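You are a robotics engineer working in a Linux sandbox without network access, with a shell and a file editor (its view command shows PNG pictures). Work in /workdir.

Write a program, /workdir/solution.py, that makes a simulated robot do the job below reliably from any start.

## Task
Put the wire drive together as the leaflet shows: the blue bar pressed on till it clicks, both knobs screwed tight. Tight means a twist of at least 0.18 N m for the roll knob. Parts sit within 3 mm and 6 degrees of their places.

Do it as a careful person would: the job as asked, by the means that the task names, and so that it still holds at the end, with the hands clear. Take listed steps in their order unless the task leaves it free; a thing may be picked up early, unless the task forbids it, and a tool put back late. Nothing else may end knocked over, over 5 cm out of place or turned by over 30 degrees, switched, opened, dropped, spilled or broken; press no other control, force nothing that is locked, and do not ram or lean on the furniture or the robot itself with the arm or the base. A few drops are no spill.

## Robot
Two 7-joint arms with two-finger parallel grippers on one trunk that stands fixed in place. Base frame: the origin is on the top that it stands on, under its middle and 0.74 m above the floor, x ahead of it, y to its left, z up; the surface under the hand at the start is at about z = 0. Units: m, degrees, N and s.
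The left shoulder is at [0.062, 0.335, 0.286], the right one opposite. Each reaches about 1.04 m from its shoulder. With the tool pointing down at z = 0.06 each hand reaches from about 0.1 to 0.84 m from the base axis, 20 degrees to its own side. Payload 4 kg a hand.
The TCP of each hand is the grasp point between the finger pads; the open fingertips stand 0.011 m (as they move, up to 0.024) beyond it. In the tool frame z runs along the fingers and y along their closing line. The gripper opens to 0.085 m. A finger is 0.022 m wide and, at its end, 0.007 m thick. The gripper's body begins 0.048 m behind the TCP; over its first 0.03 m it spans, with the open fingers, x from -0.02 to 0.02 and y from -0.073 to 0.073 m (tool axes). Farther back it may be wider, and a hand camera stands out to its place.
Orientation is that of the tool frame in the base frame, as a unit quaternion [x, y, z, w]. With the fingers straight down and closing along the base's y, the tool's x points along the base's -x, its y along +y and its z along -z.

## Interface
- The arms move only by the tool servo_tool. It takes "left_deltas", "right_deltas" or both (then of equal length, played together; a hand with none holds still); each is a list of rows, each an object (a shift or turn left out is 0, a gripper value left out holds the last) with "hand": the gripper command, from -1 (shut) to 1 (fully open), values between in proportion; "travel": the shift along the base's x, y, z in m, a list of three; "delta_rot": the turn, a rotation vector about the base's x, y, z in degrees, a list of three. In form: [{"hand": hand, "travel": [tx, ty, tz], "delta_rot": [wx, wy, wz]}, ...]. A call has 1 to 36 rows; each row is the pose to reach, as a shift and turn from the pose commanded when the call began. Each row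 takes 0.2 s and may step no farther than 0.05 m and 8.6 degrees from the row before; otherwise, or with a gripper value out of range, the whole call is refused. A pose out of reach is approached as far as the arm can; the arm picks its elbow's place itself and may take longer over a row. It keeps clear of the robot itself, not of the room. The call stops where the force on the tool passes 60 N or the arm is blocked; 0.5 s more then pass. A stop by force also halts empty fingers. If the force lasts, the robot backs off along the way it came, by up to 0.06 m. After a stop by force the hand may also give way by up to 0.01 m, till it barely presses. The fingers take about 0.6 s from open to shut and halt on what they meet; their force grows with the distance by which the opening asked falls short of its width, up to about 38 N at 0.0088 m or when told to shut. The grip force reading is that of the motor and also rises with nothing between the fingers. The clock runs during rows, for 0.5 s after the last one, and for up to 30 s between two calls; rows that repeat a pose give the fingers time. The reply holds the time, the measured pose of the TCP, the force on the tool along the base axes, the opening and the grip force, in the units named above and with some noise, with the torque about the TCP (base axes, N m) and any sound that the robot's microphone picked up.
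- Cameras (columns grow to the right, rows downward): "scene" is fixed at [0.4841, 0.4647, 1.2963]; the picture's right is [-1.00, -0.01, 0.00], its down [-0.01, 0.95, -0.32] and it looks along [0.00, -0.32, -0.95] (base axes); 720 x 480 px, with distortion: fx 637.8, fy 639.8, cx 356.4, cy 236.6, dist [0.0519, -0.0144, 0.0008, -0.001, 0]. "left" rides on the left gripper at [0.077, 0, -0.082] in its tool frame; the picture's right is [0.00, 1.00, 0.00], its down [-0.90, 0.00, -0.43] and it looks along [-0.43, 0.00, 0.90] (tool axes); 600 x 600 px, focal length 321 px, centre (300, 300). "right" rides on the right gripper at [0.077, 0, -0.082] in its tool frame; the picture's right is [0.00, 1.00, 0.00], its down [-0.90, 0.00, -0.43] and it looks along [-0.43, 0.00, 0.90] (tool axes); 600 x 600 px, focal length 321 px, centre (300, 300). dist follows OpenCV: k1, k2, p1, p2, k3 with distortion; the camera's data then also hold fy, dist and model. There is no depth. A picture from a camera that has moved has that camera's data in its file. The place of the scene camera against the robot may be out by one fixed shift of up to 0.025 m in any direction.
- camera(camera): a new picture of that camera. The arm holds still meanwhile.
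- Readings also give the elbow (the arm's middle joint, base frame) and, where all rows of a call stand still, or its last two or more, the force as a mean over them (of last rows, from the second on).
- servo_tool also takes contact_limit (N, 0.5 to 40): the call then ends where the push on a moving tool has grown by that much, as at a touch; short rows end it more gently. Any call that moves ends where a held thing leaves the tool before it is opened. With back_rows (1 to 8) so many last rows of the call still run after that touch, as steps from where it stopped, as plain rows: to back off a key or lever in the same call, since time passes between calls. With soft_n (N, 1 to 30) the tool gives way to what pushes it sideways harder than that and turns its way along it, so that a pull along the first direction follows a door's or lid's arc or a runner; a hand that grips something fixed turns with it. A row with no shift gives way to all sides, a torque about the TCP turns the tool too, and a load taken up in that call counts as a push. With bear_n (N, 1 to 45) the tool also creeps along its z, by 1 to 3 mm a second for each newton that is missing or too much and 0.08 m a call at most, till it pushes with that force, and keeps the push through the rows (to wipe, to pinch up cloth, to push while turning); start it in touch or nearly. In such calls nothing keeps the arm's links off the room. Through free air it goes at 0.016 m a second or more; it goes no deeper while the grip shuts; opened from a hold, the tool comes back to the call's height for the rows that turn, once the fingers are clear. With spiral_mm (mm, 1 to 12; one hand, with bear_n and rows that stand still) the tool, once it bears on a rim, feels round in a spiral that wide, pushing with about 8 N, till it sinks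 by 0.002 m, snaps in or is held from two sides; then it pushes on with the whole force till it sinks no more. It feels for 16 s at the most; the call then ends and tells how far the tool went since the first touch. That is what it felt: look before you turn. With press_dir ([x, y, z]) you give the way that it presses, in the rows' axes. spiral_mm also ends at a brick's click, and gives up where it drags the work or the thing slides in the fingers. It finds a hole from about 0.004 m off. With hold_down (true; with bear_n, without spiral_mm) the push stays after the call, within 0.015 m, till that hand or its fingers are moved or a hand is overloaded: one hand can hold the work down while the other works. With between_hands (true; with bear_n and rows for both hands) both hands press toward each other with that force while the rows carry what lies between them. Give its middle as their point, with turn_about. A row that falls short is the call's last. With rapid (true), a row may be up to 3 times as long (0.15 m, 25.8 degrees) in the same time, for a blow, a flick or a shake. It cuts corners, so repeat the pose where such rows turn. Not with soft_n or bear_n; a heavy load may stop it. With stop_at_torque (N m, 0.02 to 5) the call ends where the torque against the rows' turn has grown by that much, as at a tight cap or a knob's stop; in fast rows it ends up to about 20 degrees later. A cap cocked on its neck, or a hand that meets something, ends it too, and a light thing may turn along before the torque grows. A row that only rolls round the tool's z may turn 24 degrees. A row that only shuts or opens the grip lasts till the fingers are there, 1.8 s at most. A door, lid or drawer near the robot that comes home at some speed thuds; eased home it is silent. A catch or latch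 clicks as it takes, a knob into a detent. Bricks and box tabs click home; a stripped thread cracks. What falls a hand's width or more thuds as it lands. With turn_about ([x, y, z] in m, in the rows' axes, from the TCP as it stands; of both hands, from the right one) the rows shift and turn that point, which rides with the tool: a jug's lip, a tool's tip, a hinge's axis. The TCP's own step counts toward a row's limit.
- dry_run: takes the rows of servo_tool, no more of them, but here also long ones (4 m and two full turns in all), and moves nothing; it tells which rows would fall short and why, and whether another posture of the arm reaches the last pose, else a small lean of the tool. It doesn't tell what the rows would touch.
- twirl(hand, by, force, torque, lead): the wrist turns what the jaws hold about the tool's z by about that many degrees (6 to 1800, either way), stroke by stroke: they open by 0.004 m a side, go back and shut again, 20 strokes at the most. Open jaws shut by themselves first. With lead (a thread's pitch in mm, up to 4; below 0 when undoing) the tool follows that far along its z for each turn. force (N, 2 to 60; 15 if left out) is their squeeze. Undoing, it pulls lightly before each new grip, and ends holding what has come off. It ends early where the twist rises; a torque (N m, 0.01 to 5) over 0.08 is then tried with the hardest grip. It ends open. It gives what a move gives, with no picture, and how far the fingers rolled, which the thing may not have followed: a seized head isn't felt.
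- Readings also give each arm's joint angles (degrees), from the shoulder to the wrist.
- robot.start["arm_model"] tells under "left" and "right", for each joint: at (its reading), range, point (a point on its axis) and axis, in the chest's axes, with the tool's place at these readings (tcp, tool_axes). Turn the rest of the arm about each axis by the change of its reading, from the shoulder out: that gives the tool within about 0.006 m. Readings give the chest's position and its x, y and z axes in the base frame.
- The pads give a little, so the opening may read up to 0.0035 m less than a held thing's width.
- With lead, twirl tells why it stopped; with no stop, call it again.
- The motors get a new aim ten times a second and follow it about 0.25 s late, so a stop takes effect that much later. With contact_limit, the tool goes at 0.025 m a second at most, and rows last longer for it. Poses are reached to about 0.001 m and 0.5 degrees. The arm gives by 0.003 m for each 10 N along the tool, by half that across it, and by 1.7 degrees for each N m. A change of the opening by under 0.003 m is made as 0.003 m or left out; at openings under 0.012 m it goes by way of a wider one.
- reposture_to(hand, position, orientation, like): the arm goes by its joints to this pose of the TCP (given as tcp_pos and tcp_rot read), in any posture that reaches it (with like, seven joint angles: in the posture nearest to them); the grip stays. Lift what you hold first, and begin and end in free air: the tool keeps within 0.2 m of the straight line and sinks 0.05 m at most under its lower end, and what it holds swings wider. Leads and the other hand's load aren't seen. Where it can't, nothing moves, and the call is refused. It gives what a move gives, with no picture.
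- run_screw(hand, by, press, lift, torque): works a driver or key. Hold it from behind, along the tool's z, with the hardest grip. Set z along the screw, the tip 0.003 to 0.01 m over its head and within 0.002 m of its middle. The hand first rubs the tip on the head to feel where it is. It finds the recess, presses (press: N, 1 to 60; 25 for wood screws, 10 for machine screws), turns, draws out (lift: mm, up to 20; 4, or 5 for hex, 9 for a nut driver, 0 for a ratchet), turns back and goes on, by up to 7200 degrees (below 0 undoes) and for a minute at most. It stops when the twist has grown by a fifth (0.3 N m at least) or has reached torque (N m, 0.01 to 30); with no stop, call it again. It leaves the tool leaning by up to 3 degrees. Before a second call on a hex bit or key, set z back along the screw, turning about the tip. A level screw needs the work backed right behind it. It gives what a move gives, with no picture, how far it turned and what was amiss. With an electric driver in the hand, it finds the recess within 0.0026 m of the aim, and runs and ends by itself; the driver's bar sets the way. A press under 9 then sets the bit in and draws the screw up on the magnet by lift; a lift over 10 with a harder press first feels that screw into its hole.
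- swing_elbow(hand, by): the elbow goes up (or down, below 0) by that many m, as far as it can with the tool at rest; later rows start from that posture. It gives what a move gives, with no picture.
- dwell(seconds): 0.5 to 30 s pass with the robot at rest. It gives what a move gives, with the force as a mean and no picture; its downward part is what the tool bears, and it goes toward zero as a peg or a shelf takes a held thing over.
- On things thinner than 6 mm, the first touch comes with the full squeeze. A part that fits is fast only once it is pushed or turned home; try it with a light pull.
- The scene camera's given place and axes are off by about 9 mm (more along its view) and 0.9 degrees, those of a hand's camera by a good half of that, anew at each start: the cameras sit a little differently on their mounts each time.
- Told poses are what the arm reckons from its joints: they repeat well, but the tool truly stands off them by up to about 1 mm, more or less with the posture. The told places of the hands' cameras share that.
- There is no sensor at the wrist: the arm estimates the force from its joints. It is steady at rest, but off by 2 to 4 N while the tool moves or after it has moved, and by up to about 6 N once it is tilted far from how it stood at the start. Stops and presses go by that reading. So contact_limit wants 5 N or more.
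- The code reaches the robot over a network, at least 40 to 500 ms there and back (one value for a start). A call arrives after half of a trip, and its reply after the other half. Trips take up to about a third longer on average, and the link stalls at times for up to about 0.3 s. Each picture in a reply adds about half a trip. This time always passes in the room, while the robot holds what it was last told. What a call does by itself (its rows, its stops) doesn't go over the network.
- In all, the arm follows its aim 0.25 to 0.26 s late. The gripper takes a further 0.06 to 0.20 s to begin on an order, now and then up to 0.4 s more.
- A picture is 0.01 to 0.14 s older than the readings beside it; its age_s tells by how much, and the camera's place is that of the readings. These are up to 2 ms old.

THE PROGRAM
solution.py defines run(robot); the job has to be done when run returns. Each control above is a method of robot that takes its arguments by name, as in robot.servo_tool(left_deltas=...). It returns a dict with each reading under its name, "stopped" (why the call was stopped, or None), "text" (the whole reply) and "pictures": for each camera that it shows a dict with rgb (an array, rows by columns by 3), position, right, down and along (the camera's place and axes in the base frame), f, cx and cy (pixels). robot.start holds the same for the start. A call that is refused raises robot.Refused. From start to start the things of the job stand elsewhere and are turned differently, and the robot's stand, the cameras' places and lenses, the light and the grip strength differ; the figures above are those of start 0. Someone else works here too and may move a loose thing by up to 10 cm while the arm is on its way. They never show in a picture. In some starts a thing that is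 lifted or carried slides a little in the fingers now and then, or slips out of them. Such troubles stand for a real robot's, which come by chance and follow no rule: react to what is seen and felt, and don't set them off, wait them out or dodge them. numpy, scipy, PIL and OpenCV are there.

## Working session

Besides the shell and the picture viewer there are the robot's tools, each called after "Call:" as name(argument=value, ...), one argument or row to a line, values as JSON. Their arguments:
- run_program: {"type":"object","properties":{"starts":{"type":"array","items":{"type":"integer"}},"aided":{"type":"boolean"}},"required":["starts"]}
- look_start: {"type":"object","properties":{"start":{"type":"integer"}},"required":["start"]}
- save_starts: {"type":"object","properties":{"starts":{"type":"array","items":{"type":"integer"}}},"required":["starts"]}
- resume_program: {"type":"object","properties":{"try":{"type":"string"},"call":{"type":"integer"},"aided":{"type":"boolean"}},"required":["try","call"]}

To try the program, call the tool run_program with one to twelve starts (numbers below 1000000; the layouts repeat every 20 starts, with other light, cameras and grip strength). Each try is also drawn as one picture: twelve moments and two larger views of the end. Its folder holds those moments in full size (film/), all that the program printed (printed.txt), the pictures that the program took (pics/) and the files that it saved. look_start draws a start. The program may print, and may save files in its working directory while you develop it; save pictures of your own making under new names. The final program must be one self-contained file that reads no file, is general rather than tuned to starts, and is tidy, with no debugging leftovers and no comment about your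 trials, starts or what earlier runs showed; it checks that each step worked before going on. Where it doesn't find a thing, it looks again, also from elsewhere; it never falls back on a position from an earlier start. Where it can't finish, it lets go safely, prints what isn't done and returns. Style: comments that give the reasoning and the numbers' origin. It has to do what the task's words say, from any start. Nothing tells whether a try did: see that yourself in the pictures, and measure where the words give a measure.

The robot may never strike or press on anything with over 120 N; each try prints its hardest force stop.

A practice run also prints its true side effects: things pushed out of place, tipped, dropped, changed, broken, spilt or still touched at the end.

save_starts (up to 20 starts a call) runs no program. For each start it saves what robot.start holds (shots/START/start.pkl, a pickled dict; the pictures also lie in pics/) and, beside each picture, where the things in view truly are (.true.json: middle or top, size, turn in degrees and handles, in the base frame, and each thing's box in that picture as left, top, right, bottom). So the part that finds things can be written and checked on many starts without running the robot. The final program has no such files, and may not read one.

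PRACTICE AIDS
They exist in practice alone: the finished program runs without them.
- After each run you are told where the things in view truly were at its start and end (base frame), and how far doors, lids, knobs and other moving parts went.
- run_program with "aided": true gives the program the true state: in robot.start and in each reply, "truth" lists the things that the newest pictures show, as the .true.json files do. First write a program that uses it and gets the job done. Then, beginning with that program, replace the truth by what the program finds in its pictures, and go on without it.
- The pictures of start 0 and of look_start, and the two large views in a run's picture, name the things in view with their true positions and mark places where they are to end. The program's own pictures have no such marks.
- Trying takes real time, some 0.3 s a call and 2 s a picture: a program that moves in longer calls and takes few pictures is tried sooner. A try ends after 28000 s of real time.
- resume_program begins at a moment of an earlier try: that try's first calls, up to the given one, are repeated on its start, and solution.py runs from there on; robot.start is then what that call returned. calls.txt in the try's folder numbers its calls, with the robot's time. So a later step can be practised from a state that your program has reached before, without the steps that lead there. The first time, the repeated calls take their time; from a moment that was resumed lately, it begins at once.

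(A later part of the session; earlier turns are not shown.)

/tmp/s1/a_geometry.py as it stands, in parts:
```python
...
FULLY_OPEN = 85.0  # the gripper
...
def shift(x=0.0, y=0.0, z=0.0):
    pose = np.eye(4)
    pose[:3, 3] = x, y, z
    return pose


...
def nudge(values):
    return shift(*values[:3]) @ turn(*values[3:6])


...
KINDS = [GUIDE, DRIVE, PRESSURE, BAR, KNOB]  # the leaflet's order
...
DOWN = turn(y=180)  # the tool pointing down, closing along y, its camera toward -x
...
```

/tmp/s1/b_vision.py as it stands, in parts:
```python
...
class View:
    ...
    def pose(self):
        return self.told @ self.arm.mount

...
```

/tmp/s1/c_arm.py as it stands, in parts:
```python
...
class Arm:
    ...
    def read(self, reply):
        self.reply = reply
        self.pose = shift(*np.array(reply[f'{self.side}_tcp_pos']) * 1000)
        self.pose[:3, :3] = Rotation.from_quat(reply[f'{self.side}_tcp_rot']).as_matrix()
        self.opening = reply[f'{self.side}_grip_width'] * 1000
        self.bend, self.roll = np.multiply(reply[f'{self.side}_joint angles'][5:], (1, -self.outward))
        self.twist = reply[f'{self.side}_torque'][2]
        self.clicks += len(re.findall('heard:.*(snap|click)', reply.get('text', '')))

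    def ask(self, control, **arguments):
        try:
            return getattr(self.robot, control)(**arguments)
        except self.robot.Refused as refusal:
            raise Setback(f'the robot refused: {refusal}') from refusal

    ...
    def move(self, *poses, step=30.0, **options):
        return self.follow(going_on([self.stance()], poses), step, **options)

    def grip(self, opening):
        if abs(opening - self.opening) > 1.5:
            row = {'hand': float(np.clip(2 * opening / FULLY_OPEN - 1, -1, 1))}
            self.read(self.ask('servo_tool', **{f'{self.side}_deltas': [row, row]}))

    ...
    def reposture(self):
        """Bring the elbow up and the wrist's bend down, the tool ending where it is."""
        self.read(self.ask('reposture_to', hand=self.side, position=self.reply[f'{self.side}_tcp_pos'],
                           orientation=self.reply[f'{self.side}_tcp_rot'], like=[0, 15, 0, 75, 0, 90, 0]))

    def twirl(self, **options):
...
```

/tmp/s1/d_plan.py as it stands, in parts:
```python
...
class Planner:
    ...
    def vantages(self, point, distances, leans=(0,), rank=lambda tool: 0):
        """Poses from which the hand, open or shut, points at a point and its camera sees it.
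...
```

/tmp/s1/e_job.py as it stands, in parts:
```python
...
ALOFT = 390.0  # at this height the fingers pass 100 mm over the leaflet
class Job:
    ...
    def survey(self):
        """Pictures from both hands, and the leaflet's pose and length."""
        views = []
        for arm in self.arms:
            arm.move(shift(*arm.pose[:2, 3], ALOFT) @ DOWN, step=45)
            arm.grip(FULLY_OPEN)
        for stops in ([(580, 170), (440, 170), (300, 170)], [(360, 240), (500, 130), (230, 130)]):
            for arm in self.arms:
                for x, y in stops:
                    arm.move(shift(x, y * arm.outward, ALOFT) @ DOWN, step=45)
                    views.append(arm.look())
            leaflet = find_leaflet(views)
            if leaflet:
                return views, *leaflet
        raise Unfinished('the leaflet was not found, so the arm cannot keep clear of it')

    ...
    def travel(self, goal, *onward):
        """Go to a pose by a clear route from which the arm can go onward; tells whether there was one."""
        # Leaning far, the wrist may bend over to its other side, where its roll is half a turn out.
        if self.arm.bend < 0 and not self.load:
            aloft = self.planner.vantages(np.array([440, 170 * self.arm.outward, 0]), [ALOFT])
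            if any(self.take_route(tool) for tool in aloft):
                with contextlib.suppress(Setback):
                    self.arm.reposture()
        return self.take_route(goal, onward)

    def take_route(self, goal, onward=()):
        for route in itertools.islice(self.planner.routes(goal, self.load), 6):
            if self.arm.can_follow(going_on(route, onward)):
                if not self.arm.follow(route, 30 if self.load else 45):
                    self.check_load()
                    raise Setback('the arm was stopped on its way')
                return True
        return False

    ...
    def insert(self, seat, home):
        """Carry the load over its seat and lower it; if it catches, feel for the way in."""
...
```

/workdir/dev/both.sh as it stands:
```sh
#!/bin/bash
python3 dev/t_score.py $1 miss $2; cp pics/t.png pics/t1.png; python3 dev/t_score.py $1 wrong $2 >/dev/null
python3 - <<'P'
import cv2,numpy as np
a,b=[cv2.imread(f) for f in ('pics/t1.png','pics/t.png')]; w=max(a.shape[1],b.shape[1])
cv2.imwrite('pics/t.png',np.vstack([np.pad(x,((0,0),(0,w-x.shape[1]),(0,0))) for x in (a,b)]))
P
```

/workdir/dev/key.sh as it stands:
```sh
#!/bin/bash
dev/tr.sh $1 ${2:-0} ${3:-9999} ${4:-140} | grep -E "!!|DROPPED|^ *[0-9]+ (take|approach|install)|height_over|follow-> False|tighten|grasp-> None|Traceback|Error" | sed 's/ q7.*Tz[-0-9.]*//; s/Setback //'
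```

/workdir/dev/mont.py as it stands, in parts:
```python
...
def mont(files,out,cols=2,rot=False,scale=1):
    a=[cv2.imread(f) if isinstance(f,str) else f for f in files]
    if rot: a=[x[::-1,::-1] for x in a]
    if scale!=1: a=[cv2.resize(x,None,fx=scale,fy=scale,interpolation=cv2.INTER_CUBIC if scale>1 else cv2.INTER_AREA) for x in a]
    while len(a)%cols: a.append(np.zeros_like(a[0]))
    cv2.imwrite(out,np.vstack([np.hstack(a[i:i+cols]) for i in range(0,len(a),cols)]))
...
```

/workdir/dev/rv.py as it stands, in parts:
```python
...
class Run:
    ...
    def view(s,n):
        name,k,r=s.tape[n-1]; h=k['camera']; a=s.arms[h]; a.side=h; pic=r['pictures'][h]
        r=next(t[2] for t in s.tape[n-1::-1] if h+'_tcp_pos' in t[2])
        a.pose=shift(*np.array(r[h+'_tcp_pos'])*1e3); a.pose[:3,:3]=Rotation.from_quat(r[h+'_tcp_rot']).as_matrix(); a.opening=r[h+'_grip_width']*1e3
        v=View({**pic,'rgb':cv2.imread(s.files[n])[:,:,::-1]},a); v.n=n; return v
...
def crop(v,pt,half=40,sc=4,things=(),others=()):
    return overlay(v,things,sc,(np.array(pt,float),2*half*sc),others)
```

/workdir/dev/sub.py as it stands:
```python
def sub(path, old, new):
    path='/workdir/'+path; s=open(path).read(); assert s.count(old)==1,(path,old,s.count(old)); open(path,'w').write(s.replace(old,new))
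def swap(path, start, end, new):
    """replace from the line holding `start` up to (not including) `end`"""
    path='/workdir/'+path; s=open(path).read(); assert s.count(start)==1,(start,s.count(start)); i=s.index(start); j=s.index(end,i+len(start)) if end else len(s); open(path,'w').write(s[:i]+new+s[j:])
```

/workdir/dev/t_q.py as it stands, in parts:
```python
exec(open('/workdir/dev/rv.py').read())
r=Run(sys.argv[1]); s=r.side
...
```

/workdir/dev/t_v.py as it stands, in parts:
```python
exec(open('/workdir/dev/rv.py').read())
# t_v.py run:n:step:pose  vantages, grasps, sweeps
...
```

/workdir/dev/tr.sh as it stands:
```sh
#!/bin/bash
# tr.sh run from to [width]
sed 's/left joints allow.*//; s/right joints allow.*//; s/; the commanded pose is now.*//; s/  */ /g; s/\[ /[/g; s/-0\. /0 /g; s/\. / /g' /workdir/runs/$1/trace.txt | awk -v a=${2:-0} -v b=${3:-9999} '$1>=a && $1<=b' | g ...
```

```bash
cd /workdir; python3 - <<'EOF'
import pickle,glob,numpy as np
np.set_printoptions(linewidth=200)
s=pickle.load(open('/workdir/runs/030_start502/log.pkl','rb'))[0]
print(s['arm_model']['left']['range'])
for d in sorted(glob.glob('runs/030_*')+glob.glob('runs/029_*')+glob.glob('runs/02[2-6]_*')):
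    try: L=pickle.load(open(d+'/log.pkl','rb'))
    except Exception as e: continue
    st,tape,trace=L[:3]
    idx=[int(l[:4]) for l in trace if 'housing_in->' in l]
    if not idx: continue
    side=tape[idx[0]-1][1]['camera']
    Q=np.array([t[2][side+'_joint angles'] for t in tape if t[0]=='servo_tool' and side+'_deltas' in t[1]])
    dry=sum(t[0]=='dry_run' and 'every row' not in t[2]['text'] for t in tape)
    print(d[5:],side[0],np.round(st[side+'_joint angles']).astype(int)[:3],'q1',Q[:,0].min().round(),Q[:,0].max().round(),'q2',Q[:,1].min().round(),Q[:,1].max().round(),f'neg {np.mean(Q[:,1]<0):.2f}','q3',Q[:,2].min().round(),Q[:,2].max().round(),'dry',dry)
EOF
```

```text
[[-175.0, 175.0], [-126.0, 126.0], [-175.0, 175.0], [2.0, 145.0], [-175.0, 175.0], [-117.0, 117.0], [-175.0, 175.0]]
022_start200 l [ -1  16 -33] q1 -5.0 77.0 q2 -3.0 74.0 neg 0.01 q3 -37.0 20.0 dry 0
022_start201 l [ 19  10 -22] q1 8.0 111.0 q2 -3.0 71.0 neg 0.01 q3 -28.0 36.0 dry 0
022_start202 l [-21  29 -57] q1 -33.0 57.0 q2 -5.0 72.0 neg 0.01 q3 -59.0 14.0 dry 0
022_start203 l [-14  30 -49] q1 -24.0 47.0 q2 -4.0 74.0 neg 0.01 q3 -52.0 22.0 dry 0
022_start204 r [-13  12 -42] q1 -13.0 88.0 q2 -3.0 58.0 neg 0.01 q3 -47.0 36.0 dry 0
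022_start205 r [-39  31 -75] q1 -58.0 82.0 q2 6.0 70.0 neg 0.00 q3 -105.0 37.0 dry 0
023_start206 l [  8  15 -22] q1 -10.0 90.0 q2 -3.0 86.0 neg 0.00 q3 -43.0 37.0 dry 0
023_start207 l [  1   8 -20] q1 -22.0 105.0 q2 -3.0 76.0 neg 0.00 q3 -78.0 45.0 dry 24
023_start208 l [-19  21 -40] q1 -18.0 94.0 q2 -4.0 77.0 neg 0.00 q3 -46.0 48.0 dry 0
023_start209 l [ 15   8 -24] q1 6.0 108.0 q2 -3.0 78.0 neg 0.00 q3 -46.0 54.0 dry 0
023_start211 l [ -7  13 -34] q1 -28.0 102.0 q2 -3.0 82.0 neg 0.00 q3 -60.0 44.0 dry 0
023_start224 r [-33  34 -71] q1 -139.0 76.0 q2 -66.0 62.0 neg 0.69 q3 -160.0 13.0 dry 3
024_start212 l [  1  10 -22] q1 -14.0 77.0 q2 -3.0 76.0 neg 0.00 q3 -42.0 34.0 dry 0
024_start213 l [-28  24 -71] q1 -170.0 60.0 q2 -78.0 82.0 neg 0.79 q3 -139.0 -40.0 dry 0
024_start214 l [ 20  10 -20] q1 -33.0 93.0 q2 -3.0 67.0 neg 0.00 q3 -45.0 50.0 dry 0
024_start225 r [-18  19 -56] q1 -28.0 102.0 q2 -5.0 75.0 neg 0.00 q3 -74.0 60.0 dry 6
026_start308 l [-16  25 -61] q1 -37.0 101.0 q2 -6.0 76.0 neg 0.01 q3 -68.0 15.0 dry 6
026_start309 l [-15  20 -54] q1 -26.0 107.0 q2 -4.0 78.0 neg 0.00 q3 -54.0 53.0 dry 0
026_start310 l [-28  25 -59] q1 -34.0 102.0 q2 -5.0 75.0 neg 0.01 q3 -60.0 85.0 dry 3
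026_start311 l [-43  29 -89] q1 -49.0 90.0 q2 13.0 79.0 neg 0.00 q3 -106.0 28.0 dry 0
026_start312 l [-33  20 -71] q1 -44.0 102.0 q2 -7.0 83.0 neg 0.00 q3 -72.0 46.0 dry 0
026_start313 l [123 -33  72] q1 13.0 172.0 q2 -47.0 75.0 neg 0.02 q3 -28.0 102.0 dry 0
026_start314 l [  6  20 -32] q1 -3.0 70.0 q2 -3.0 68.0 neg 0.01 q3 -41.0 31.0 dry 0
026_start315 l [  8  17 -24] q1 4.0 75.0 q2 -3.0 75.0 neg 0.00 q3 -33.0 36.0 dry 0
026_start316 l [-21  24 -50] q1 -22.0 93.0 q2 -4.0 76.0 neg 0.01 q3 -51.0 32.0 dry 0
026_start317 l [ -4  19 -38] q1 -176.0 68.0 q2 -65.0 73.0 neg 0.10 q3 -156.0 22.0 dry 0
026_start318 l [130 -43  74] q1 6.0 172.0 q2 -49.0 80.0 neg 0.06 q3 16.0 97.0 dry 0
026_start319 l [ 14   8 -24] q1 -4.0 96.0 q2 -3.0 74.0 neg 0.00 q3 -53.0 38.0 dry 12
029_start403 l [-17  21 -54] q1 -28.0 93.0 q2 -4.0 76.0 neg 0.00 q3 -72.0 43.0 dry 0
029_start404 r [-15  18 -53] q1 -24.0 104.0 q2 -4.0 82.0 neg 0.00 q3 -102.0 70.0 dry 6
029_start405 r [ -8  15 -41] q1 -24.0 102.0 q2 -4.0 94.0 neg 0.00 q3 -106.0 26.0 dry 0
029_start406 l [ -4  17 -38] q1 -18.0 83.0 q2 -3.0 79.0 neg 0.00 q3 -89.0 20.0 dry 1326
029_start407 l [  2  11 -24] q1 -170.0 58.0 q2 -97.0 73.0 neg 0.74 q3 -162.0 28.0 dry 7
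029_start408 l [ -5  10 -29] q1 -24.0 102.0 q2 -3.0 75.0 neg 0.00 q3 -76.0 34.0 dry 0
030_start500 l [-27  22 -73] q1 -150.0 -2.0 q2 -80.0 43.0 neg 0.98 q3 -160.0 -59.0 dry 0
030_start501 l [  4  22 -34] q1 -7.0 67.0 q2 -3.0 77.0 neg 0.00 q3 -52.0 26.0 dry 0
030_start502 l [120 -25  77] q1 120.0 176.0 q2 -103.0 -19.0 neg 1.00 q3 64.0 131.0 dry 762
030_start503 l [  0  18 -35] q1 -13.0 58.0 q2 -3.0 83.0 neg 0.00 q3 -52.0 24.0 dry 0
030_start504 r [-28  22 -53] q1 -27.0 92.0 q2 -4.0 55.0 neg 0.01 q3 -58.0 54.0 dry 0
030_start505 r [-29  22 -53] q1 -28.0 91.0 q2 -4.0 53.0 neg 0.00 q3 -54.0 56.0 dry 0
030_start506 l [ 23  11 -18] q1 10.0 71.0 q2 -3.0 72.0 neg 0.01 q3 -37.0 40.0 dry 0
030_start507 l [-12  18 -26] q1 -23.0 94.0 q2 -3.0 73.0 neg 0.00 q3 -54.0 48.0 dry 0
030_start508 l [-12  17 -44] q1 -16.0 67.0 q2 -4.0 75.0 neg 0.00 q3 -48.0 25.0 dry 0
030_start509 l [ -3  16 -38] q1 -9.0 85.0 q2 -3.0 78.0 neg 0.01 q3 -51.0 50.0 dry 0
030_start510 l [  2   8 -19] q1 -11.0 74.0 q2 -3.0 76.0 neg 0.00 q3 -27.0 46.0 dry 0
030_start511 l [  0  15 -32] q1 -14.0 65.0 q2 -3.0 81.0 neg 0.00 q3 -55.0 26.0 dry 0
```

```bash
cd /workdir; python3 - <<'EOF'
import sys; sys.path.insert(0,'/workdir/dev')
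from sub import *
sub('src/c_arm.py','''        self.bend, self.roll = np.multiply(reply[f'{self.side}_joint angles'][5:], (1, -self.outward))
''','''        _, lift, _, _, _, bend, roll = reply[f'{self.side}_joint angles']
        self.roll = -self.outward * roll
        # The shoulder and the wrist can each flip to the far side of straight, where their neighbours run out of travel.
        self.is_flipped = lift < -12 or bend < 0
''')
sub('src/c_arm.py','''        """Bring the elbow up and the wrist's bend down, the tool ending where it is."""
        self.read(self.ask('reposture_to', hand=self.side, position=self.reply[f'{self.side}_tcp_pos'],
                           orientation=self.reply[f'{self.side}_tcp_rot'], like=[0, 15, 0, 75, 0, 90, 0]))
''','''        """Bring the elbow up and the wrist's bend down, if the robot can, the tool ending where it is."""
        with contextlib.suppress(Setback):
            self.read(self.ask('reposture_to', hand=self.side, position=self.reply[f'{self.side}_tcp_pos'],
                               orientation=self.reply[f'{self.side}_tcp_rot'], like=[35, 25, 0, 75, 0, 90, 0]))
''')
swap('src/e_job.py','''        # Leaning far, the wrist may bend''','''    def take_route''','''        if self.arm.is_flipped and not self.load:
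            aloft = itertools.chain(self.planner.vantages(np.array([500, 170 * self.arm.outward, 0]), [ALOFT]),
                                    [shift(z=ALOFT - self.arm.pose[2, 3]) @ self.arm.pose])
            if any(self.take_route(tool) for tool in aloft):
                self.arm.reposture()
        return self.take_route(goal, onward)

''')
sub('src/e_job.py','''            arm.grip(FULLY_OPEN)
        for stops''','''            arm.grip(FULLY_OPEN)
        for arm in self.arms:  # with the elbow up, an arm moves as the planner expects
            arm.move(shift(500, 170 * arm.outward, ALOFT) @ DOWN, step=45)
            arm.reposture()
        for stops''')
EOF
./build.sh ""; grep -c "reposture" runs/030_*/trace.txt | tr '\n' ' '; python3 dev/t_q.py 030_start504 1 20 | cut -c1-170;  python3 dev/t_q.py 030_start503 1 20 | cut -c1-170; for s in 500 501 505 506 511; do echo $s; grep -B9 "fingers missed" runs/030_start$s/trace.txt | grep -E "take|follow|grip|update" | sed 's/  */ /g' | cut -c1-250; done
```

```text
2198 solution.py
runs/030_start500/trace.txt:0 runs/030_start501/trace.txt:0 runs/030_start502/trace.txt:0 runs/030_start503/trace.txt:0 runs/030_start504/trace.txt:0 runs/030_start505/trace.txt:0 runs/030_start506/trace.txt:0 runs/030_start507/trace.txt:1 runs/030_start508/trace.txt:0 runs/030_start509/trace.txt:0 runs/030_start510/trace.txt:0 runs/030_start511/trace.txt:0 1 servo [ 471. -273.  321.    0.   -0.    0.] [-28.  22. -53.  86.  18.  81. 155.] elbow [ 191. -410.  677.] model q7 171
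2 servo [ 470. -272.  390.    0.   -0.    0.] [-27.  21. -53.  74.  17.  93. 157.] elbow [ 185. -403.  681.] model q7 171
3 servo [ 470. -272.  390.    0.   -0.    0.] [-27.  21. -53.  74.  17.  93. 157.] elbow [ 185. -403.  681.] model q7 171
5 servo [ 470. -272.  390.    0.   -0.    0.] [-27.  21. -53.  74.  17.  93. 157.] elbow [ 185. -403.  681.] model q7 171
7 servo [ 470. -272.  390.    0.   -0.    0.] [-27.  21. -53.  74.  17.  93. 157.] elbow [ 185. -403.  681.] model q7 171
9 servo [ 580. -170.  390.   -0.    0.   -0.] [  1.  40. -46.  42.  29. 106. 148.] elbow [ 327. -332.  611.] model q7 162
11 servo [ 439. -170.  390.   -0.   -0.   -0.] [-12.  20. -53.  74.  16.  93. 142.] elbow [ 196. -368.  682.] model q7 156
13 servo [ 301. -170.  391.    0.   -0.   -0.] [-26.  -4. -53.  93.  -4.  89. 153.] elbow [  23. -321.  705.] model q7 146
15 servo [ 301. -170.  391.    0.   -0.   -0.] [-26.  -4. -53.  93.  -4.  89. 153.] elbow [  24. -321.  705.] model q7 146
17 servo [255. -45. 280.  -0.   0. -30.] [ 13.  13. -51. 103.  10.  70.  83.] elbow [ 146. -318.  698.] model q7 94
1 servo [433. 155. 390.   0.  -0.   0.] [  0.  16. -35.  75.  10.  92. 146.] elbow [176. 336. 690.] model q7 154
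2 servo [433. 155. 390.   0.  -0.   0.] [  0.  16. -35.  75.  10.  92. 146.] elbow [176. 336. 690.] model q7 154
3 servo [580. 170. 390.   0.  -0.   0.] [  5.  37. -31.  43.  19. 104. 153.] elbow [311. 312. 623.] model q7 162
5 servo [440. 170. 390.   0.  -0.   0.] [ -2.  17. -36.  75.  10.  92. 148.] elbow [177. 342. 690.] model q7 156
7 servo [300. 170. 389.   0.  -0.   0.] [ -7.  -3. -37.  94.  -2.  89. 150.] elbow [ 32. 333. 706.] model q7 146
9 servo [300. 170. 389.   0.  -0.   0.] [ -7.  -3. -37.  94.  -2.  89. 150.] elbow [ 32. 333. 706.] model q7 146
11 servo [300. 170. 389.   0.  -0.   0.] [ -7.  -3. -37.  94.  -2.  89. 150.] elbow [ 32. 333. 706.] model q7 146
13 servo [300. 170. 389.   0.  -0.   0.] [ -7.  -3. -37.  94.  -2.  89. 150.] elbow [ 32. 333. 706.] model q7 146
15 servo [300. 170. 389.   0.  -0.   0.] [ -7.  -3. -37.  94.  -2.  89. 150.] elbow [ 32. 333. 706.] model q7 146
17 servo [528.  -4. 280.   0.  -0.  60.] [ 24.  41. -26.  56.  17.  87.  74.] elbow [311. 224. 606.] model q7 84
500
149 update-> [<pressure roll P[391.5 42.8 6. 0. -0. 4.7] d1.5>, <pressure roll P[358.7 99.2 6. -0. -0. 8. ] d1.4>] 
149 grip-> None 41.1 
149 take <pressure roll P[391.5 42.8 6. 0. -0. 4.7] d1.5> G(T[ 395.1 46.3 27.5 0. -0. -135.3] w30+10 direct) 
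150 follow-> True t309 T[ 395.3 46.7 27.8 -0.1 -0. -135.1] q7 -30 w41.1 F[0.1, 0.7, -0.6] Tz0.2 
151 grip-> None 0.0 
152 grip-> None 40.1 
153 follow-> True t315 T[ 395.4 46.4 97.4 -0.1 -0. -135.5] q7 -35 w40.1 F[0.3, 0.6, 0.1] Tz0.13 
501
 92 update-> [<drive roll P[691.9 -53.7 6. 0. -0. 17.5] d1.4>, <roll knob P[700.1 27. 15.5 0. 0. 0. ] d1.3>] 
 92 grip-> None 45.5 
 92 take <drive roll P[691.9 -53.7 6. 0. -0. 17.5] d1.4> G(T[ 689.3 -55.6 28.6 9.1 -11.9 -142.5] w36+10 stage) 
 93 follow-> True t193 T[ 689.3 -55.9 29.1 9.5 -12.2 -142.4] q7 -74 w45.5 F[-0.8, 0.9, 1.5] Tz0.16 
 94 grip-> None 0.0 
 95 grip-> None 45.5 
 96 follow-> True t199 T[ 674.3 -66.8 95.3 9. -11.9 -142.5] q7 -74 w45.5 F[-0.1, 0.5, 0.9] Tz-0.11 
505
 76 update-> [<drive roll P[234.4 147.8 6. -0. 0. 41.9] d1.4>] 
 76 grip-> None 45.5 
 76 take <drive roll P[234.4 147.8 6. -0. 0. 41.9] d1.4> G(T[ 231.4 145.1 27.1 -0. 0. -138.1] w36+10 direct) 
 77 follow-> True t153 T[ 230.6 145.2 27.5 0.1 0. -137.9] q7 -41 w45.5 F[1.6, 0.8, 1.5] Tz0.07 
 78 grip-> None 0.0 
 79 grip-> None 46.6 
 80 follow-> True t158 T[ 231.8 144.6 97.2 0.1 0. -137.9] q7 -39 w46.6 F[3.4, -0.3, -1.4] Tz0.02 
506
118 update-> [<drive roll P[263.1 -58.2 6. -0. 0. 39.3] d1.4>] 
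118 grip-> None 46.3 
118 take <drive roll P[263.1 -58.2 6. -0. 0. 39.3] d1.4> G(T[ 260. -60.7 27.1 -0. 0. -140.7] w36+10 direct) 
119 follow-> True t256 T[ 260.3 -61.3 27.7 0.1 0.1 -140.8] q7 -92 w46.3 F[0.7, 0.0, 0.7] Tz0.05 
120 grip-> None 0.0 
121 grip-> None 45.6 
122 follow-> True t262 T[ 259.6 -61.1 96.5 0.2 -0.2 -140.3] q7 -94 w45.6 F[1.7, -1.2, 0.4] Tz-0.07 
511
204 update-> [<pressure roll P[561.8 -81.1 6. -0. 0. 7.4] d1.4>, <roll knob P[ 681.6 -109.2 15.5 0. 0. 0. ] d1.3>] 
204 grip-> None 34.8 
204 take <pressure roll P[561.8 -81.1 6. -0. 0. 7.4] d1.4> G(T[564.1 -85.5 27.5 -0. 0. 117.4] w30+5 direct) 
205 follow-> True t406 T[563.7 -85.4 26.9 -0.1 0.2 117.3] q7 11 w34.8 F[1.2, 1.5, 2.2] Tz-0.03 
206 grip-> None 0.0 
207 grip-> None 34.8 
208 follow-> True t411 T[564.2 -86.1 98. 0.1 -0.2 117.3] q7 12 w34.8 F[0.9, 0.6, -0.6] Tz-0.06 
```

```bash
cd /workdir; dev/both.sh /tmp/dR.pkl 0.5 2>&1 | tail -12 | cut -c1-200; dev/key.sh 030_start507 0 260 160; grep -B12 "slid too far" runs/030_start500/trace.txt runs/030_start510/trace.txt -h | grep -E "take|fit|->.*L\(|slid" | sed 's/  */ /g' | cut -c1-200
```

```text
wire guide     near:  194 ok   3 wrong   1 miss   far:   66 ok   1 wrong   0 miss  
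drive roll     near:  389 ok   0 wrong   0 miss   far:  178 ok   0 wrong   1 miss  
pressure roll  near:  449 ok   0 wrong   0 miss   far:  149 ok   2 wrong   0 miss  
keeper bar     near:  128 ok   0 wrong   0 miss   far:   55 ok   2 wrong   0 miss  
roll knob      near:  326 ok   0 wrong   4 miss   far:  104 ok   0 wrong   0 miss  
{'miss': 6, 'wrong': 15, 'extra': 345}
 47 install wire guide P[530.7 -1.6 71 0 0 -0.6] 
 47 approach <wire guide P[638.6 91.3 13 0 0 35.6] d1.4> 
 54 take <wire guide P[637.6 91 13 0 0 36.7] d1.4> G(T[637.6 91 33 0 0 -143.3] w12+10 direct) 
 73 height_over-> None  
100 approach <wire guide T[525.8 -1.8 71.1 -1.7 -67.8 -1.1] d2.9> 
103 take <wire guide T[525.8 -1.8 71.1 -1.7 -67.8 -1.1] d2.9> G(T[529.2 -1.7 95.6 0 15 178.6] w12+10 stage) 
109 follow-> False t237 T[374.5 31.6 34.5 -4.2 -0.8 99.6] stopped in row 17 (left hand): the force on the tool changed by as 
112 approach <wire guide P[375.2 25.5 8.8 -75.9 64.8 75.9] d1.5> 
115 take <wire guide P[376.3 27.7 8.8 -76.4 64.4 76.4] d1.4> G(T[374 41 29 -34.5 -5.9 -80.2] w12+10 stage) 
120 follow-> False t260 T[373.4 38.6 88.7 -34 -5.3 -85 ] stopped in row 3 (left hand): the held thing left the tool
120 !! the wire guide slipped out
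126 approach <wire guide P[376.4 14.2 8.8 -78.4 62.9 78.4] d1.3> 
130 take <wire guide P[376.3 14.5 8.8 -79.3 62.2 79.3] d1.4> G(T[376.3 14.5 27 0 0 -166.2] w26+10 stage) 
139 approach <wire guide P[375.8 23.2 8.8 -46.4 81.1 46.4] d1.3> 
145 take <wire guide P[376 23.3 8.8 -46.3 81.1 46.3] d1.5> G(T[383.3 35.7 28.5 -34.5 20.3 -120.5] w12+10 stage) 
155 approach <wire guide P[300.1 -101.2 13 0 0 19.5] d1.5> 
158 take <wire guide P[298.8 -101.5 13 0 0 18.7] d1.5> G(T[298.8 -101.5 33 0 0 18.7] w12+10 direct) 
166 follow-> False t358 T[530.6 -2.7 98.9 -0.2 0.1 179.5] stopped in row 4 (left hand): the force on the tool changed by a
170 follow-> False t364 T[530 -1.6 98.9 0.3 0.1 -180 ] stopped in row 4 (left hand): the force on the tool changed by as m
172 follow-> False t384 T[525.2 0 119.1 0.7 1.1 179 ] 
175 follow-> False t388 T[530.8 -2.3 98.9 0.1 0.5 179.5] stopped in row 4 (left hand): the force on the tool changed by a
177 !! the wire guide does not go into its place
178 follow-> False t404 T[530.1 -1.7 176.2 0.3 0.2 179.7] stopped in row 6 (left hand): the held thing left the tool
180 !! the wire guide slipped out
207 approach <wire guide P[627.2 164.5 8.8 -64.8 72.1 64.8] d1.0> 
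213 take <wire guide P[623.5 164.9 8.8 -63.5 72.8 63.5] d1.2> G(T[625.6 180 27.7 -44.6 6.1 -97.8] w12+10 stage) 
222 approach <wire guide P[600 149.3 13 0 0 78.2] d1.5> 
225 take <wire guide P[599.4 148.1 13 0 0 77.8] d1.5> G(T[599.4 148.1 33 0 0 77.8] w12+10 direct) 
233 follow-> False t541 T[532.8 -1.6 96.1 -0.3 -0.1 179 ] 
237 follow-> False t548 T[532.1 -0.9 95.7 -0.1 0.3 179.1] stopped in row 5 (left hand): the force on the tool changed by a
249 height_over-> -0.51  
249 install drive roll P[564.9 17.2 67 0 0 -0.6] 
249 approach <drive roll P[445.5 105.8 6 0 0 -35.1] d1.1> 
253 take <drive roll P[445.9 104.1 6 0 0 -35.8] d1.5> G(T[448.2 107.4 27.1 0 0 54.2] w36+10 direct) 
223 take <keeper bar P[379.2 -40.2 7.8 -0. 0. 80.8] d1.3> G(T[382.7 -18.4 27.1 -0. -0. 80.8] w16+10 direct) 
226 fit P[378.6 -39.9 7.9 -0. 0. 80.9] moved [-0.28, 0.24, 0.05] [ 0. -0. 0.1] s0.87
226 -> None L([21.61, 0.32, 19.45] [ 0. 0. -0.2] w16.0 s0.87) 
229 fit P[ 527.5 -17.3 100.2 -0.4 -0. -179.3] moved [-1.44, -0.52, 0.33] [-0.1 -0.2 0.1] s0.84
229 -> None L([20.17, 0.83, 19.12] [ 0.1 -0.2 -0.3] w16.0 s0.87) 
229 !! Setback the keeper bar has slid too far in the fingers
 53 fit P[718.1 166.6 13. 0. 0. 80.1] moved [1.66, 0.13, -0.02] [ 0. 0. -1.7] s0.87
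 53 -> None L([-0.63, -1.62, 20.22] [ 0.2 -0. 1.5] w11.9 s0.87) 
 56 fit P[581.1 48.7 105.3 -0.9 -0.3 179.3] moved [0.06, -0.29, -0.04] [-0. 0.7 -0.3] s0.46
 56 fit P[587.5 48.7 106. 28.7 -0. 176.9] moved [0.55, -0.44, 0.64] [-0.2 -2.3 -0.3] s0.73
 56 -> None L([5.91, -1.17, 19.58] [ 0.2 -18.3 1.8] w11.9 s0.87) 
 56 !! Setback the wire guide has slid too far in the fingers
```

View /workdir/pics/t.png

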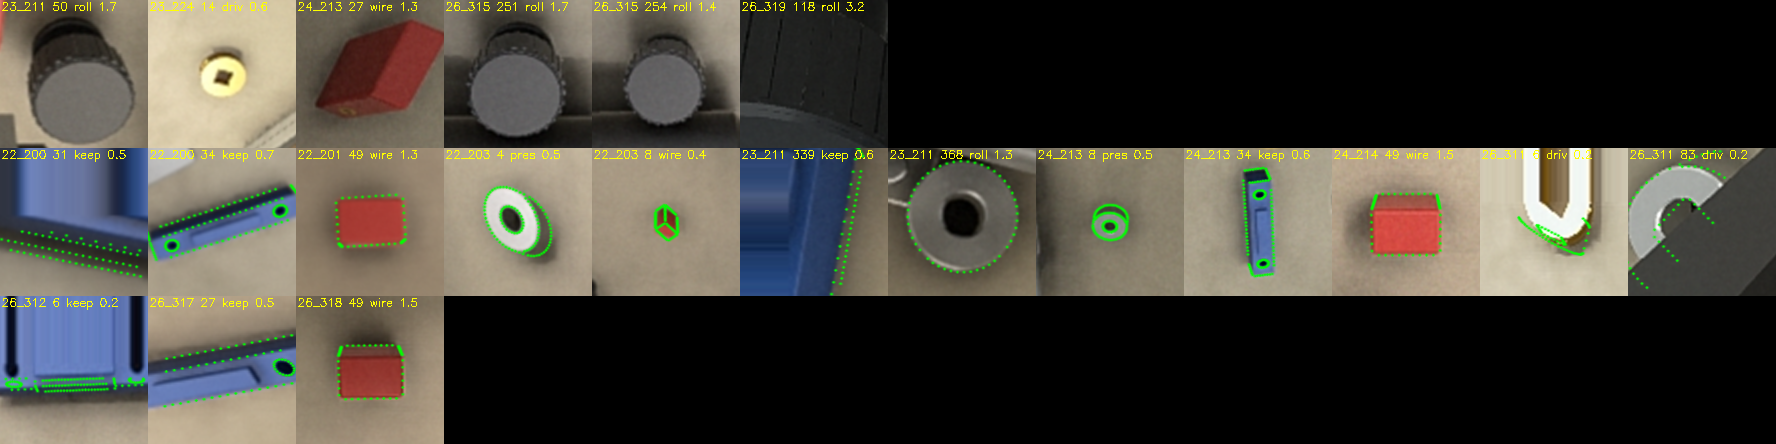

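```bash
cd /workdir; (dev/tr.sh 030_start507 54 74 210; dev/tr.sh 030_start507 158 181 210;  dev/tr.sh 030_start507 225 250 210) | grep -vE "pic|grip->" | sed 's/ q7 [-0-9]*//; s/: the force on.*//'
```

```text
 54 update-> [<wire guide P[637.6 91 13 0 0 36.7] d1.4>, <pressure roll P[650.3 -42.4 6 0 0 5.5] d1.2>, <roll knob P[653.3 -103.5 15.5 0 0 0 ] d1.0>] 
 54 grasp-> G(T[637.6 91 33 0 0 -143.3] w12+10 direct)  
 54 -> [<wire guide P[637.6 91 13 0 0 36.7] d1.4>, G(T[637.6 91 33 0 0 -143.3] w12+10 direct)] (4s cpu)
 54 take <wire guide P[637.6 91 13 0 0 36.7] d1.4> G(T[637.6 91 33 0 0 -143.3] w12+10 direct) 
 55 follow-> True t117 T[637.3 91 32.6 0 0 -143.4] w21.6 F[0.5, -0.1, -1.1] Tz0.12 
 57 fit P[637.7 89.9 13 0 0 37.1] moved [0.21, -1.21, -0.01] [0 0 0.4] s0.76
 57 -> None L([-0.38, 1.1, 19.71] [-0.2 -0.1 179.5] w12.0 s0.76) 
 57 insert P[530.7 -1.6 71 0 0 -0.6] T[530.7 -1.6 91 0 0 179.4] 
 59 follow-> True t122 T[530.7 -0.4 124.8 0 0.1 179.1] w12.0 F[0.3, -0.7, -1.3] Tz0.02 
 59 measure_load 
 60 fit P[529.8 -1.6 105.1 0.3 0.3 0.1] moved [-0.46, -0.06, 0.02] [0.2 0.1 0.5] s0.57
 60 fit P[529.2 -1.4 99.2 0.4 0.1 -0.1] moved [0.97, 0.04, 1.14] [0.3 -0.2 0.3] s0.87
 60 -> None L([-1.41, 1.04, 25.56] [0.1 -0.6 179.2] w12.0 s0.76) 
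 61 follow-> True t125 T[532.5 -0.6 104.3 -0.3 0.5 178.6] w12.0 F[2.0, -0.5, -0.1] Tz0.12 
 62 follow-> True t127 T[532.6 -0.6 97.9 -0.3 -0.3 178.6] w12.0 F[0.4, 1.6, 1.7] Tz0.09 
 64 follow-> True t130 T[532.4 -0.7 146.2 -0.3 -0.3 178.6] w16.8 F[1.6, -0.1, -2.3] Tz-0.1 
 66 follow-> True t131 T[530.4 -1.5 141.6 0 -0.1 179.7] w16.8 F[-0.1, 0.6, 0.0] Tz0.1 
 69 follow-> True t135 T[531 -1.3 140.7 0.1 -0.1 90.5] w16.8 F[1.0, 0.5, -2.1] Tz-0.09 
 72 follow-> True t139 T[530.8 -1.8 140.6 0.1 -0.2 -0.2] w16.8 F[0.4, -1.0, -0.6] Tz0.04 
 73 fit P[530.7 -1.7 72.3 0.3 -1.5 0 ] moved [-0.03, -0.1, -0.22] [0.3 -1.5 0.6] s0.58
 73 height_over-> None  
 73 search_housing wire guide 
158 update-> [<wire guide P[298.8 -101.5 13 0 0 18.7] d1.5>, <drive roll P[184.6 -59.3 6 0 0 20.4] d1.4>, <roll knob P[220 10.3 15.5 0 0 -3.3] d1.3>, <keeper bar P[288.2 9.5 7.8 0 0 140.7] d1.2>] 
158 grasp-> G(T[298.8 -101.5 33 0 0 18.7] w12+10 direct)  
158 -> [<wire guide P[298.8 -101.5 13 0 0 18.7] d1.5>, G(T[298.8 -101.5 33 0 0 18.7] w12+10 direct)] 
158 take <wire guide P[298.8 -101.5 13 0 0 18.7] d1.5> G(T[298.8 -101.5 33 0 0 18.7] w12+10 direct) 
159 follow-> True t344 T[299.2 -101.3 32.4 0.2 0 18.5] w21.6 F[1.5, -1.6, -1.3] Tz0.06 
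161 fit P[299.2 -102.4 13 0 0 18.3] moved [0.27, -0.63, 0.02] [0 0 -0.4] s0.65
161 -> None L([0.1, -0.69, 20.48] [-0.1 -0.4 0.2] w12.0 s0.65) 
161 insert P[530.7 -1.6 71 0 0 -0.6] T[530.7 -1.6 91 0 0 179.4] 
163 follow-> True t353 T[530.5 -1.8 125.4 0.2 0 179.7] w12.0 F[-0.1, 0.4, -1.7] Tz-0.04 
163 measure_load 
164 fit P[531.2 -1.1 104.9 -0.1 -0.3 179.4] moved [0.56, -0.09, -0.06] [0 0.4 0 ] s0.85
164 -> None L([0.66, -0.6, 20.54] [-0.1 0.1 0.2] w12.0 s0.65) 
165 follow-> True t356 T[529.5 -2.6 98.9 0.2 0 179.7] w12.0 F[1.1, -1.4, -1.3] Tz0.12 
166 follow-> False t358 T[530.6 -2.7 98.9 -0.2 0.1 179.5] w12.0 F[0.9, -0.4, 0.3] Tz0.05 stopped in row 4 (left hand)
167 follow-> True t360 T[529.4 -1.9 126 -0.3 0.1 179.5] w12.0 F[0.9, 1.1, -0.6] Tz-0.15 
167 measure_load 
168 fit P[530.3 -1.7 105.5 -0.5 0.7 179.2] moved [0.27, -0.25, 0.0] [0 0.4 -0.1] s0.70
168 -> None L([0.92, -0.35, 20.54] [-0.1 0.5 0.3] w12.0 s0.65) 
169 follow-> True t363 T[529.8 -1.7 99 0.5 0.2 -180 ] w12.0 F[2.8, 1.0, 0.5] Tz0.21 
170 follow-> False t364 T[530 -1.6 98.9 0.3 0.1 -180 ] w12.0 F[1.3, 0.2, -0.5] Tz0.02 stopped in row 4 (left hand)
171 bear-> None t382 T[530.7 -0.1 93.8 0.2 -0.5 -178.9] w12.0 F[6.5, -1.2, 6.7] Tz-0.07 the left tool went since the first touch: [0.0004, 0.0012, -0.0049] 
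172 follow-> False t384 T[525.2 0 119.1 0.7 1.1 179 ] w12.0 F[0.9, -0.6, 0.0] Tz-0.21 
172 measure_load 
173 fit P[525.6 0.6 98.6 1.6 -0.9 178.6] moved [-0.1, -0.03, 0.0] [0 -0.3 0 ] s0.65
173 -> None L([0.83, -0.32, 20.54] [-0.1 0.1 0.3] w12.0 s0.65) 
174 follow-> True t387 T[530 -1.9 99.1 0.1 0.5 179.5] w12.0 F[1.3, -1.5, -0.9] Tz0.09 
175 follow-> False t388 T[530.8 -2.3 98.9 0.1 0.5 179.5] w12.0 F[0.8, -1.1, -0.4] Tz0.01 stopped in row 4 (left hand)
176 bear-> None t401 T[530.3 0.4 94 -0.6 -1 -179.4] w12.0 F[1.8, -1.1, 2.2] Tz-0.03 the left tool went since the first touch: [-0.0004, 0.0021, -0.0048] stopped in row 8 (left hand): it sank and bears ag
177 follow-> True t402 T[529.6 -2.3 125.9 0.3 0.2 179.7] w12.0 F[0.8, 0.7, -1.4] Tz-0.15 
177 !! Setback the wire guide does not go into its place
177 recover wire guide P[530.7 -1.6 71 0 0 -0.6] 
178 follow-> False t404 T[530.1 -1.7 176.2 0.3 0.2 179.7] w0.0 F[2.1, -0.1, -1.1] Tz-0.15 stopped in row 6 (left hand): the held thing left the tool
178 set_down 
180 follow-> True t407 T[374.4 25 78.6 0.3 0.2 160.4] w0.0 F[1.0, -0.3, -1.2] Tz0.1 
180 !! Setback the wire guide slipped out
180 search_housing wire guide 
225 update-> [<wire guide P[599.4 148.1 13 0 0 77.8] d1.5>, <pressure roll P[529.1 114 6 0 0 9.7] d1.4>, <drive roll P[445.5 105.8 6 0 0 -35.1] d1.1>] 
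225 grasp-> G(T[599.4 148.1 33 0 0 77.8] w12+10 direct)  
225 -> [<wire guide P[599.4 148.1 13 0 0 77.8] d1.5>, G(T[599.4 148.1 33 0 0 77.8] w12+10 direct)] (3s cpu)
225 take <wire guide P[599.4 148.1 13 0 0 77.8] d1.5> G(T[599.4 148.1 33 0 0 77.8] w12+10 direct) 
226 follow-> True t530 T[598.9 147.7 32.8 -0.3 -0.1 77.8] w21.6 F[-0.3, 0.5, 0.4] Tz0.17 
228 fit P[599.1 148.6 13 0 0 78.3] moved [0.09, 0.43, 0.02] [0 0 0.5] s0.65
228 -> None L([-0.92, -0.0, 19.98] [-0.1 -0.1 -0.5] w12.0 s0.65) 
228 insert P[530.7 -1.6 71 0 0 -0.6] T[530.7 -1.6 91 0 0 179.4] 
230 follow-> True t536 T[532.3 -1.2 125.3 -0.1 0 178.7] w12.0 F[0.8, -0.3, -2.4] Tz0.02 
230 measure_load 
231 fit P[530.9 -1.2 105.3 0.2 0.3 179.2] moved [-0.48, 0.01, 0.01] [0 -0.1 0 ] s0.70
231 -> None L([-1.39, 0.0, 19.98] [-0.1 -0.1 -0.5] w12.0 s0.65) 
232 follow-> True t540 T[531.9 -1.7 97.6 0.2 -0.5 179.1] w12.0 F[0.2, -0.4, -0.3] Tz0.16 
233 follow-> False t541 T[532.8 -1.6 96.1 -0.3 -0.1 179 ] w12.0 F[0.0, -0.8, 6.2] Tz0.15 
234 follow-> True t543 T[531.3 -2.3 121.2 0.5 -0.2 179 ] w12.0 F[1.0, -0.1, -0.6] Tz-0.21 
234 measure_load 
235 fit P[530.3 -2.1 101.2 -0.9 -0.5 179.4] moved [0.36, -0.01, 0.02] [0 0.5 0 ] s0.70
235 -> None L([-1.04, -0.0, 19.96] [-0.1 0.4 -0.4] w12.0 s0.65) 
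236 follow-> True t546 T[532.1 -1.4 98.2 0.2 0.7 179 ] w12.0 F[1.0, -0.3, -1.4] Tz0.13 
237 follow-> False t548 T[532.1 -0.9 95.7 -0.1 0.3 179.1] w12.0 F[1.6, 0.1, -0.1] Tz0.07 stopped in row 5 (left hand)
238 bear-> None t557 T[531.4 0 91.3 -0.9 -1.1 -179.9] w12.0 F[0.8, -0.7, 0.3] Tz0.06 the left tool went since the first touch: [-0.0009, 0.0004, 0.0003] stopped in row 8 (left hand): it sank and bears ag
240 follow-> True t560 T[531.2 0.1 141.5 -0.9 -1.1 -179.9] w16.8 F[0.8, 0.0, -0.4] Tz-0.14 
242 follow-> True t561 T[530.7 -1.5 140.6 0.1 0 -179.9] w16.8 F[-0.1, 0.0, 0.1] Tz-0.04 
245 follow-> True t565 T[530.8 -1.5 141.1 -0.1 0.1 90 ] w16.8 F[0.5, -1.3, -0.5] Tz0.05 
248 follow-> True t568 T[530.4 -1.4 140.9 -0.1 -0.1 -0.1] w16.8 F[0.0, -0.1, -0.9] Tz-0.04 
249 fit P[530.2 -1.4 70.5 0.2 0.4 -0.5] moved [-0.49, 0.25, -0.01] [0.2 0.4 0.1] s0.90
249 height_over-> -0.51  
249 install drive roll P[564.9 17.2 67 0 0 -0.6] 
249 find drive roll P[564.9 17.2 67 0 0 -0.6] 
249 grasp-> G(T[447.8 109.1 27.1 0 0 54.9] w36+10 direct)  
249 -> <drive roll P[445.5 105.8 6 0 0 -35.1] d1.1> 
249 approach <drive roll P[445.5 105.8 6 0 0 -35.1] d1.1> 
249 grasp-> G(T[447.8 109.1 27.1 0 0 54.9] w36+10 direct)  
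```

```bash
cd /workdir; cat > dev/t_ld.py <<'EOF'
exec(open('/workdir/dev/rv.py').read())
# t_ld.py RUN kind n,n : in-hand pictures with the fitted load
r=Run(sys.argv[1]); kind={k.name[0]:k for k in KINDS}[sys.argv[2]]; T=[]
for n in map(int,sys.argv[3].split(',')):
    l=[l for l in r.trace if int(l[:4])==n and ' fit ' in l][-1]; p=nudge([float(x) for x in l.split('[')[1].split(']')[0].split()])
    v=r.view(n); im=crop(v,p[:3,3],int(sys.argv[4]) if len(sys.argv)>4 else 55,3,[(kind,p)]); cv2.putText(im,f'{n}',(3,14),0,.45,(0,255,255)); T.append(im)
mont(T,'/workdir/pics/t.png',4)
EOF
grep " fit " runs/030_start507/trace.txt | head -30 | awk '{print $1}' | uniq | tr '\n' ' '
```

```text
57 60 73 106 118 133 148 161 164 168 173 216 228 231 235 249 256 259 263 276 283 297 306 318 332 339 342 355 
```

```bash
cd /workdir; python3 dev/t_ld.py 030_start507 w 57,60,161,164,168,228,231,235 50; grep calibrate runs/030_*/trace.txt | sed 's/  */ /g' | cut -c1-170; grep -h -A8 " take <" runs/030_start507/trace.txt | grep "L(" | sed 's/  */ /g'
```

```text
runs/030_start500/trace.txt: 34 calibrate-> [P[-1. -2.3 -1.8 0.1 -0.4 -0.3], P[529.1 -0.9 0. 0. 0. 0.3], [0.96, 0.98, 0.96, 0.99, 0.98, 0.99]] 
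runs/030_start501/trace.txt: 34 calibrate-> [P[ 2.8 5.2 9. -0.1 0.1 0.2], P[529.2 49.8 0. 0. 0. -0.2], [0.98, 0.99, 1.00, 0.99, 0.99, 0.99]] 
runs/030_start502/trace.txt: 34 calibrate-> [P[-0.5 -8.5 8.5 0.1 0.2 -0.3], P[480.8 48.9 0. 0. 0. 0.4], [1.00, 0.99, 1.00, 0.98, 0.98, 0.99]] 
runs/030_start503/trace.txt: 34 calibrate-> [P[ 6.5 -0.3 -2.3 -0.2 0.3 -0.3], P[529.5 -0.9 0. 0. 0. -0. ], [0.99, 0.99, 0.99, 0.99, 0.99, 1.00]] 
runs/030_start504/trace.txt: 33 calibrate-> [P[ 3.9 0.1 -7.7 -0.2 -0. -0.1], P[261.7 -49.6 0. 0. 0. 135.1], [1.00, 0.99, 0.99, 0.98, 0.99, 0.99]] 
runs/030_start505/trace.txt: 33 calibrate-> [P[-5.6 0.8 -6.3 -0.4 -0.1 0.1], P[262. -49.6 0. 0. 0. 135.2], [1.00, 1.00, 0.99, 0.99, 1.00, 0.98]] 
runs/030_start506/trace.txt: 34 calibrate-> [P[-3.8 0.1 2.9 -0.1 -0.2 0.2], P[530.7 0.1 0. 0. 0. -0.2], [0.99, 0.98, 0.99, 0.99, 0.96, 1.00]] 
runs/030_start507/trace.txt: 34 calibrate-> [P[ 6.2 -0.5 -7.3 0. -0.3 0.3], P[530.7 -1.6 0. 0. 0. -0.6], [0.99, 0.98, 0.99, 0.98, 0.99, 1.00]] 
runs/030_start508/trace.txt: 34 calibrate-> [P[ 3. -0.4 -5.5 0.2 0.3 -0.1], P[530.6 -0.3 0. 0. 0. 0.2], [0.99, 1.00, 1.00, 1.00, 0.99, 0.98]] 
runs/030_start509/trace.txt: 34 calibrate-> [P[ 4.8 0.5 -2.1 -0.3 -0.5 0.1], P[529.1 0.3 0. 0. 0. -0.6], [1.00, 0.98, 1.00, 0.99, 0.99, 0.99]] 
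runs/030_start510/trace.txt: 33 calibrate-> [P[-1. -3.8 0.1 -0.1 0.1 0.2], P[581.3 49.5 0. 0. 0. -0.3], [0.99, 0.99, 1.00, 0.99, 0.99, 0.99]] 
runs/030_start511/trace.txt: 34 calibrate-> [P[ -5.4 -2.8 -18. 0.3 -0.2 -0.4], P[529.2 0.1 0. 0. 0. 0.2], [0.99, 0.99, 0.99, 1.00, 0.99, 0.98]] 
```

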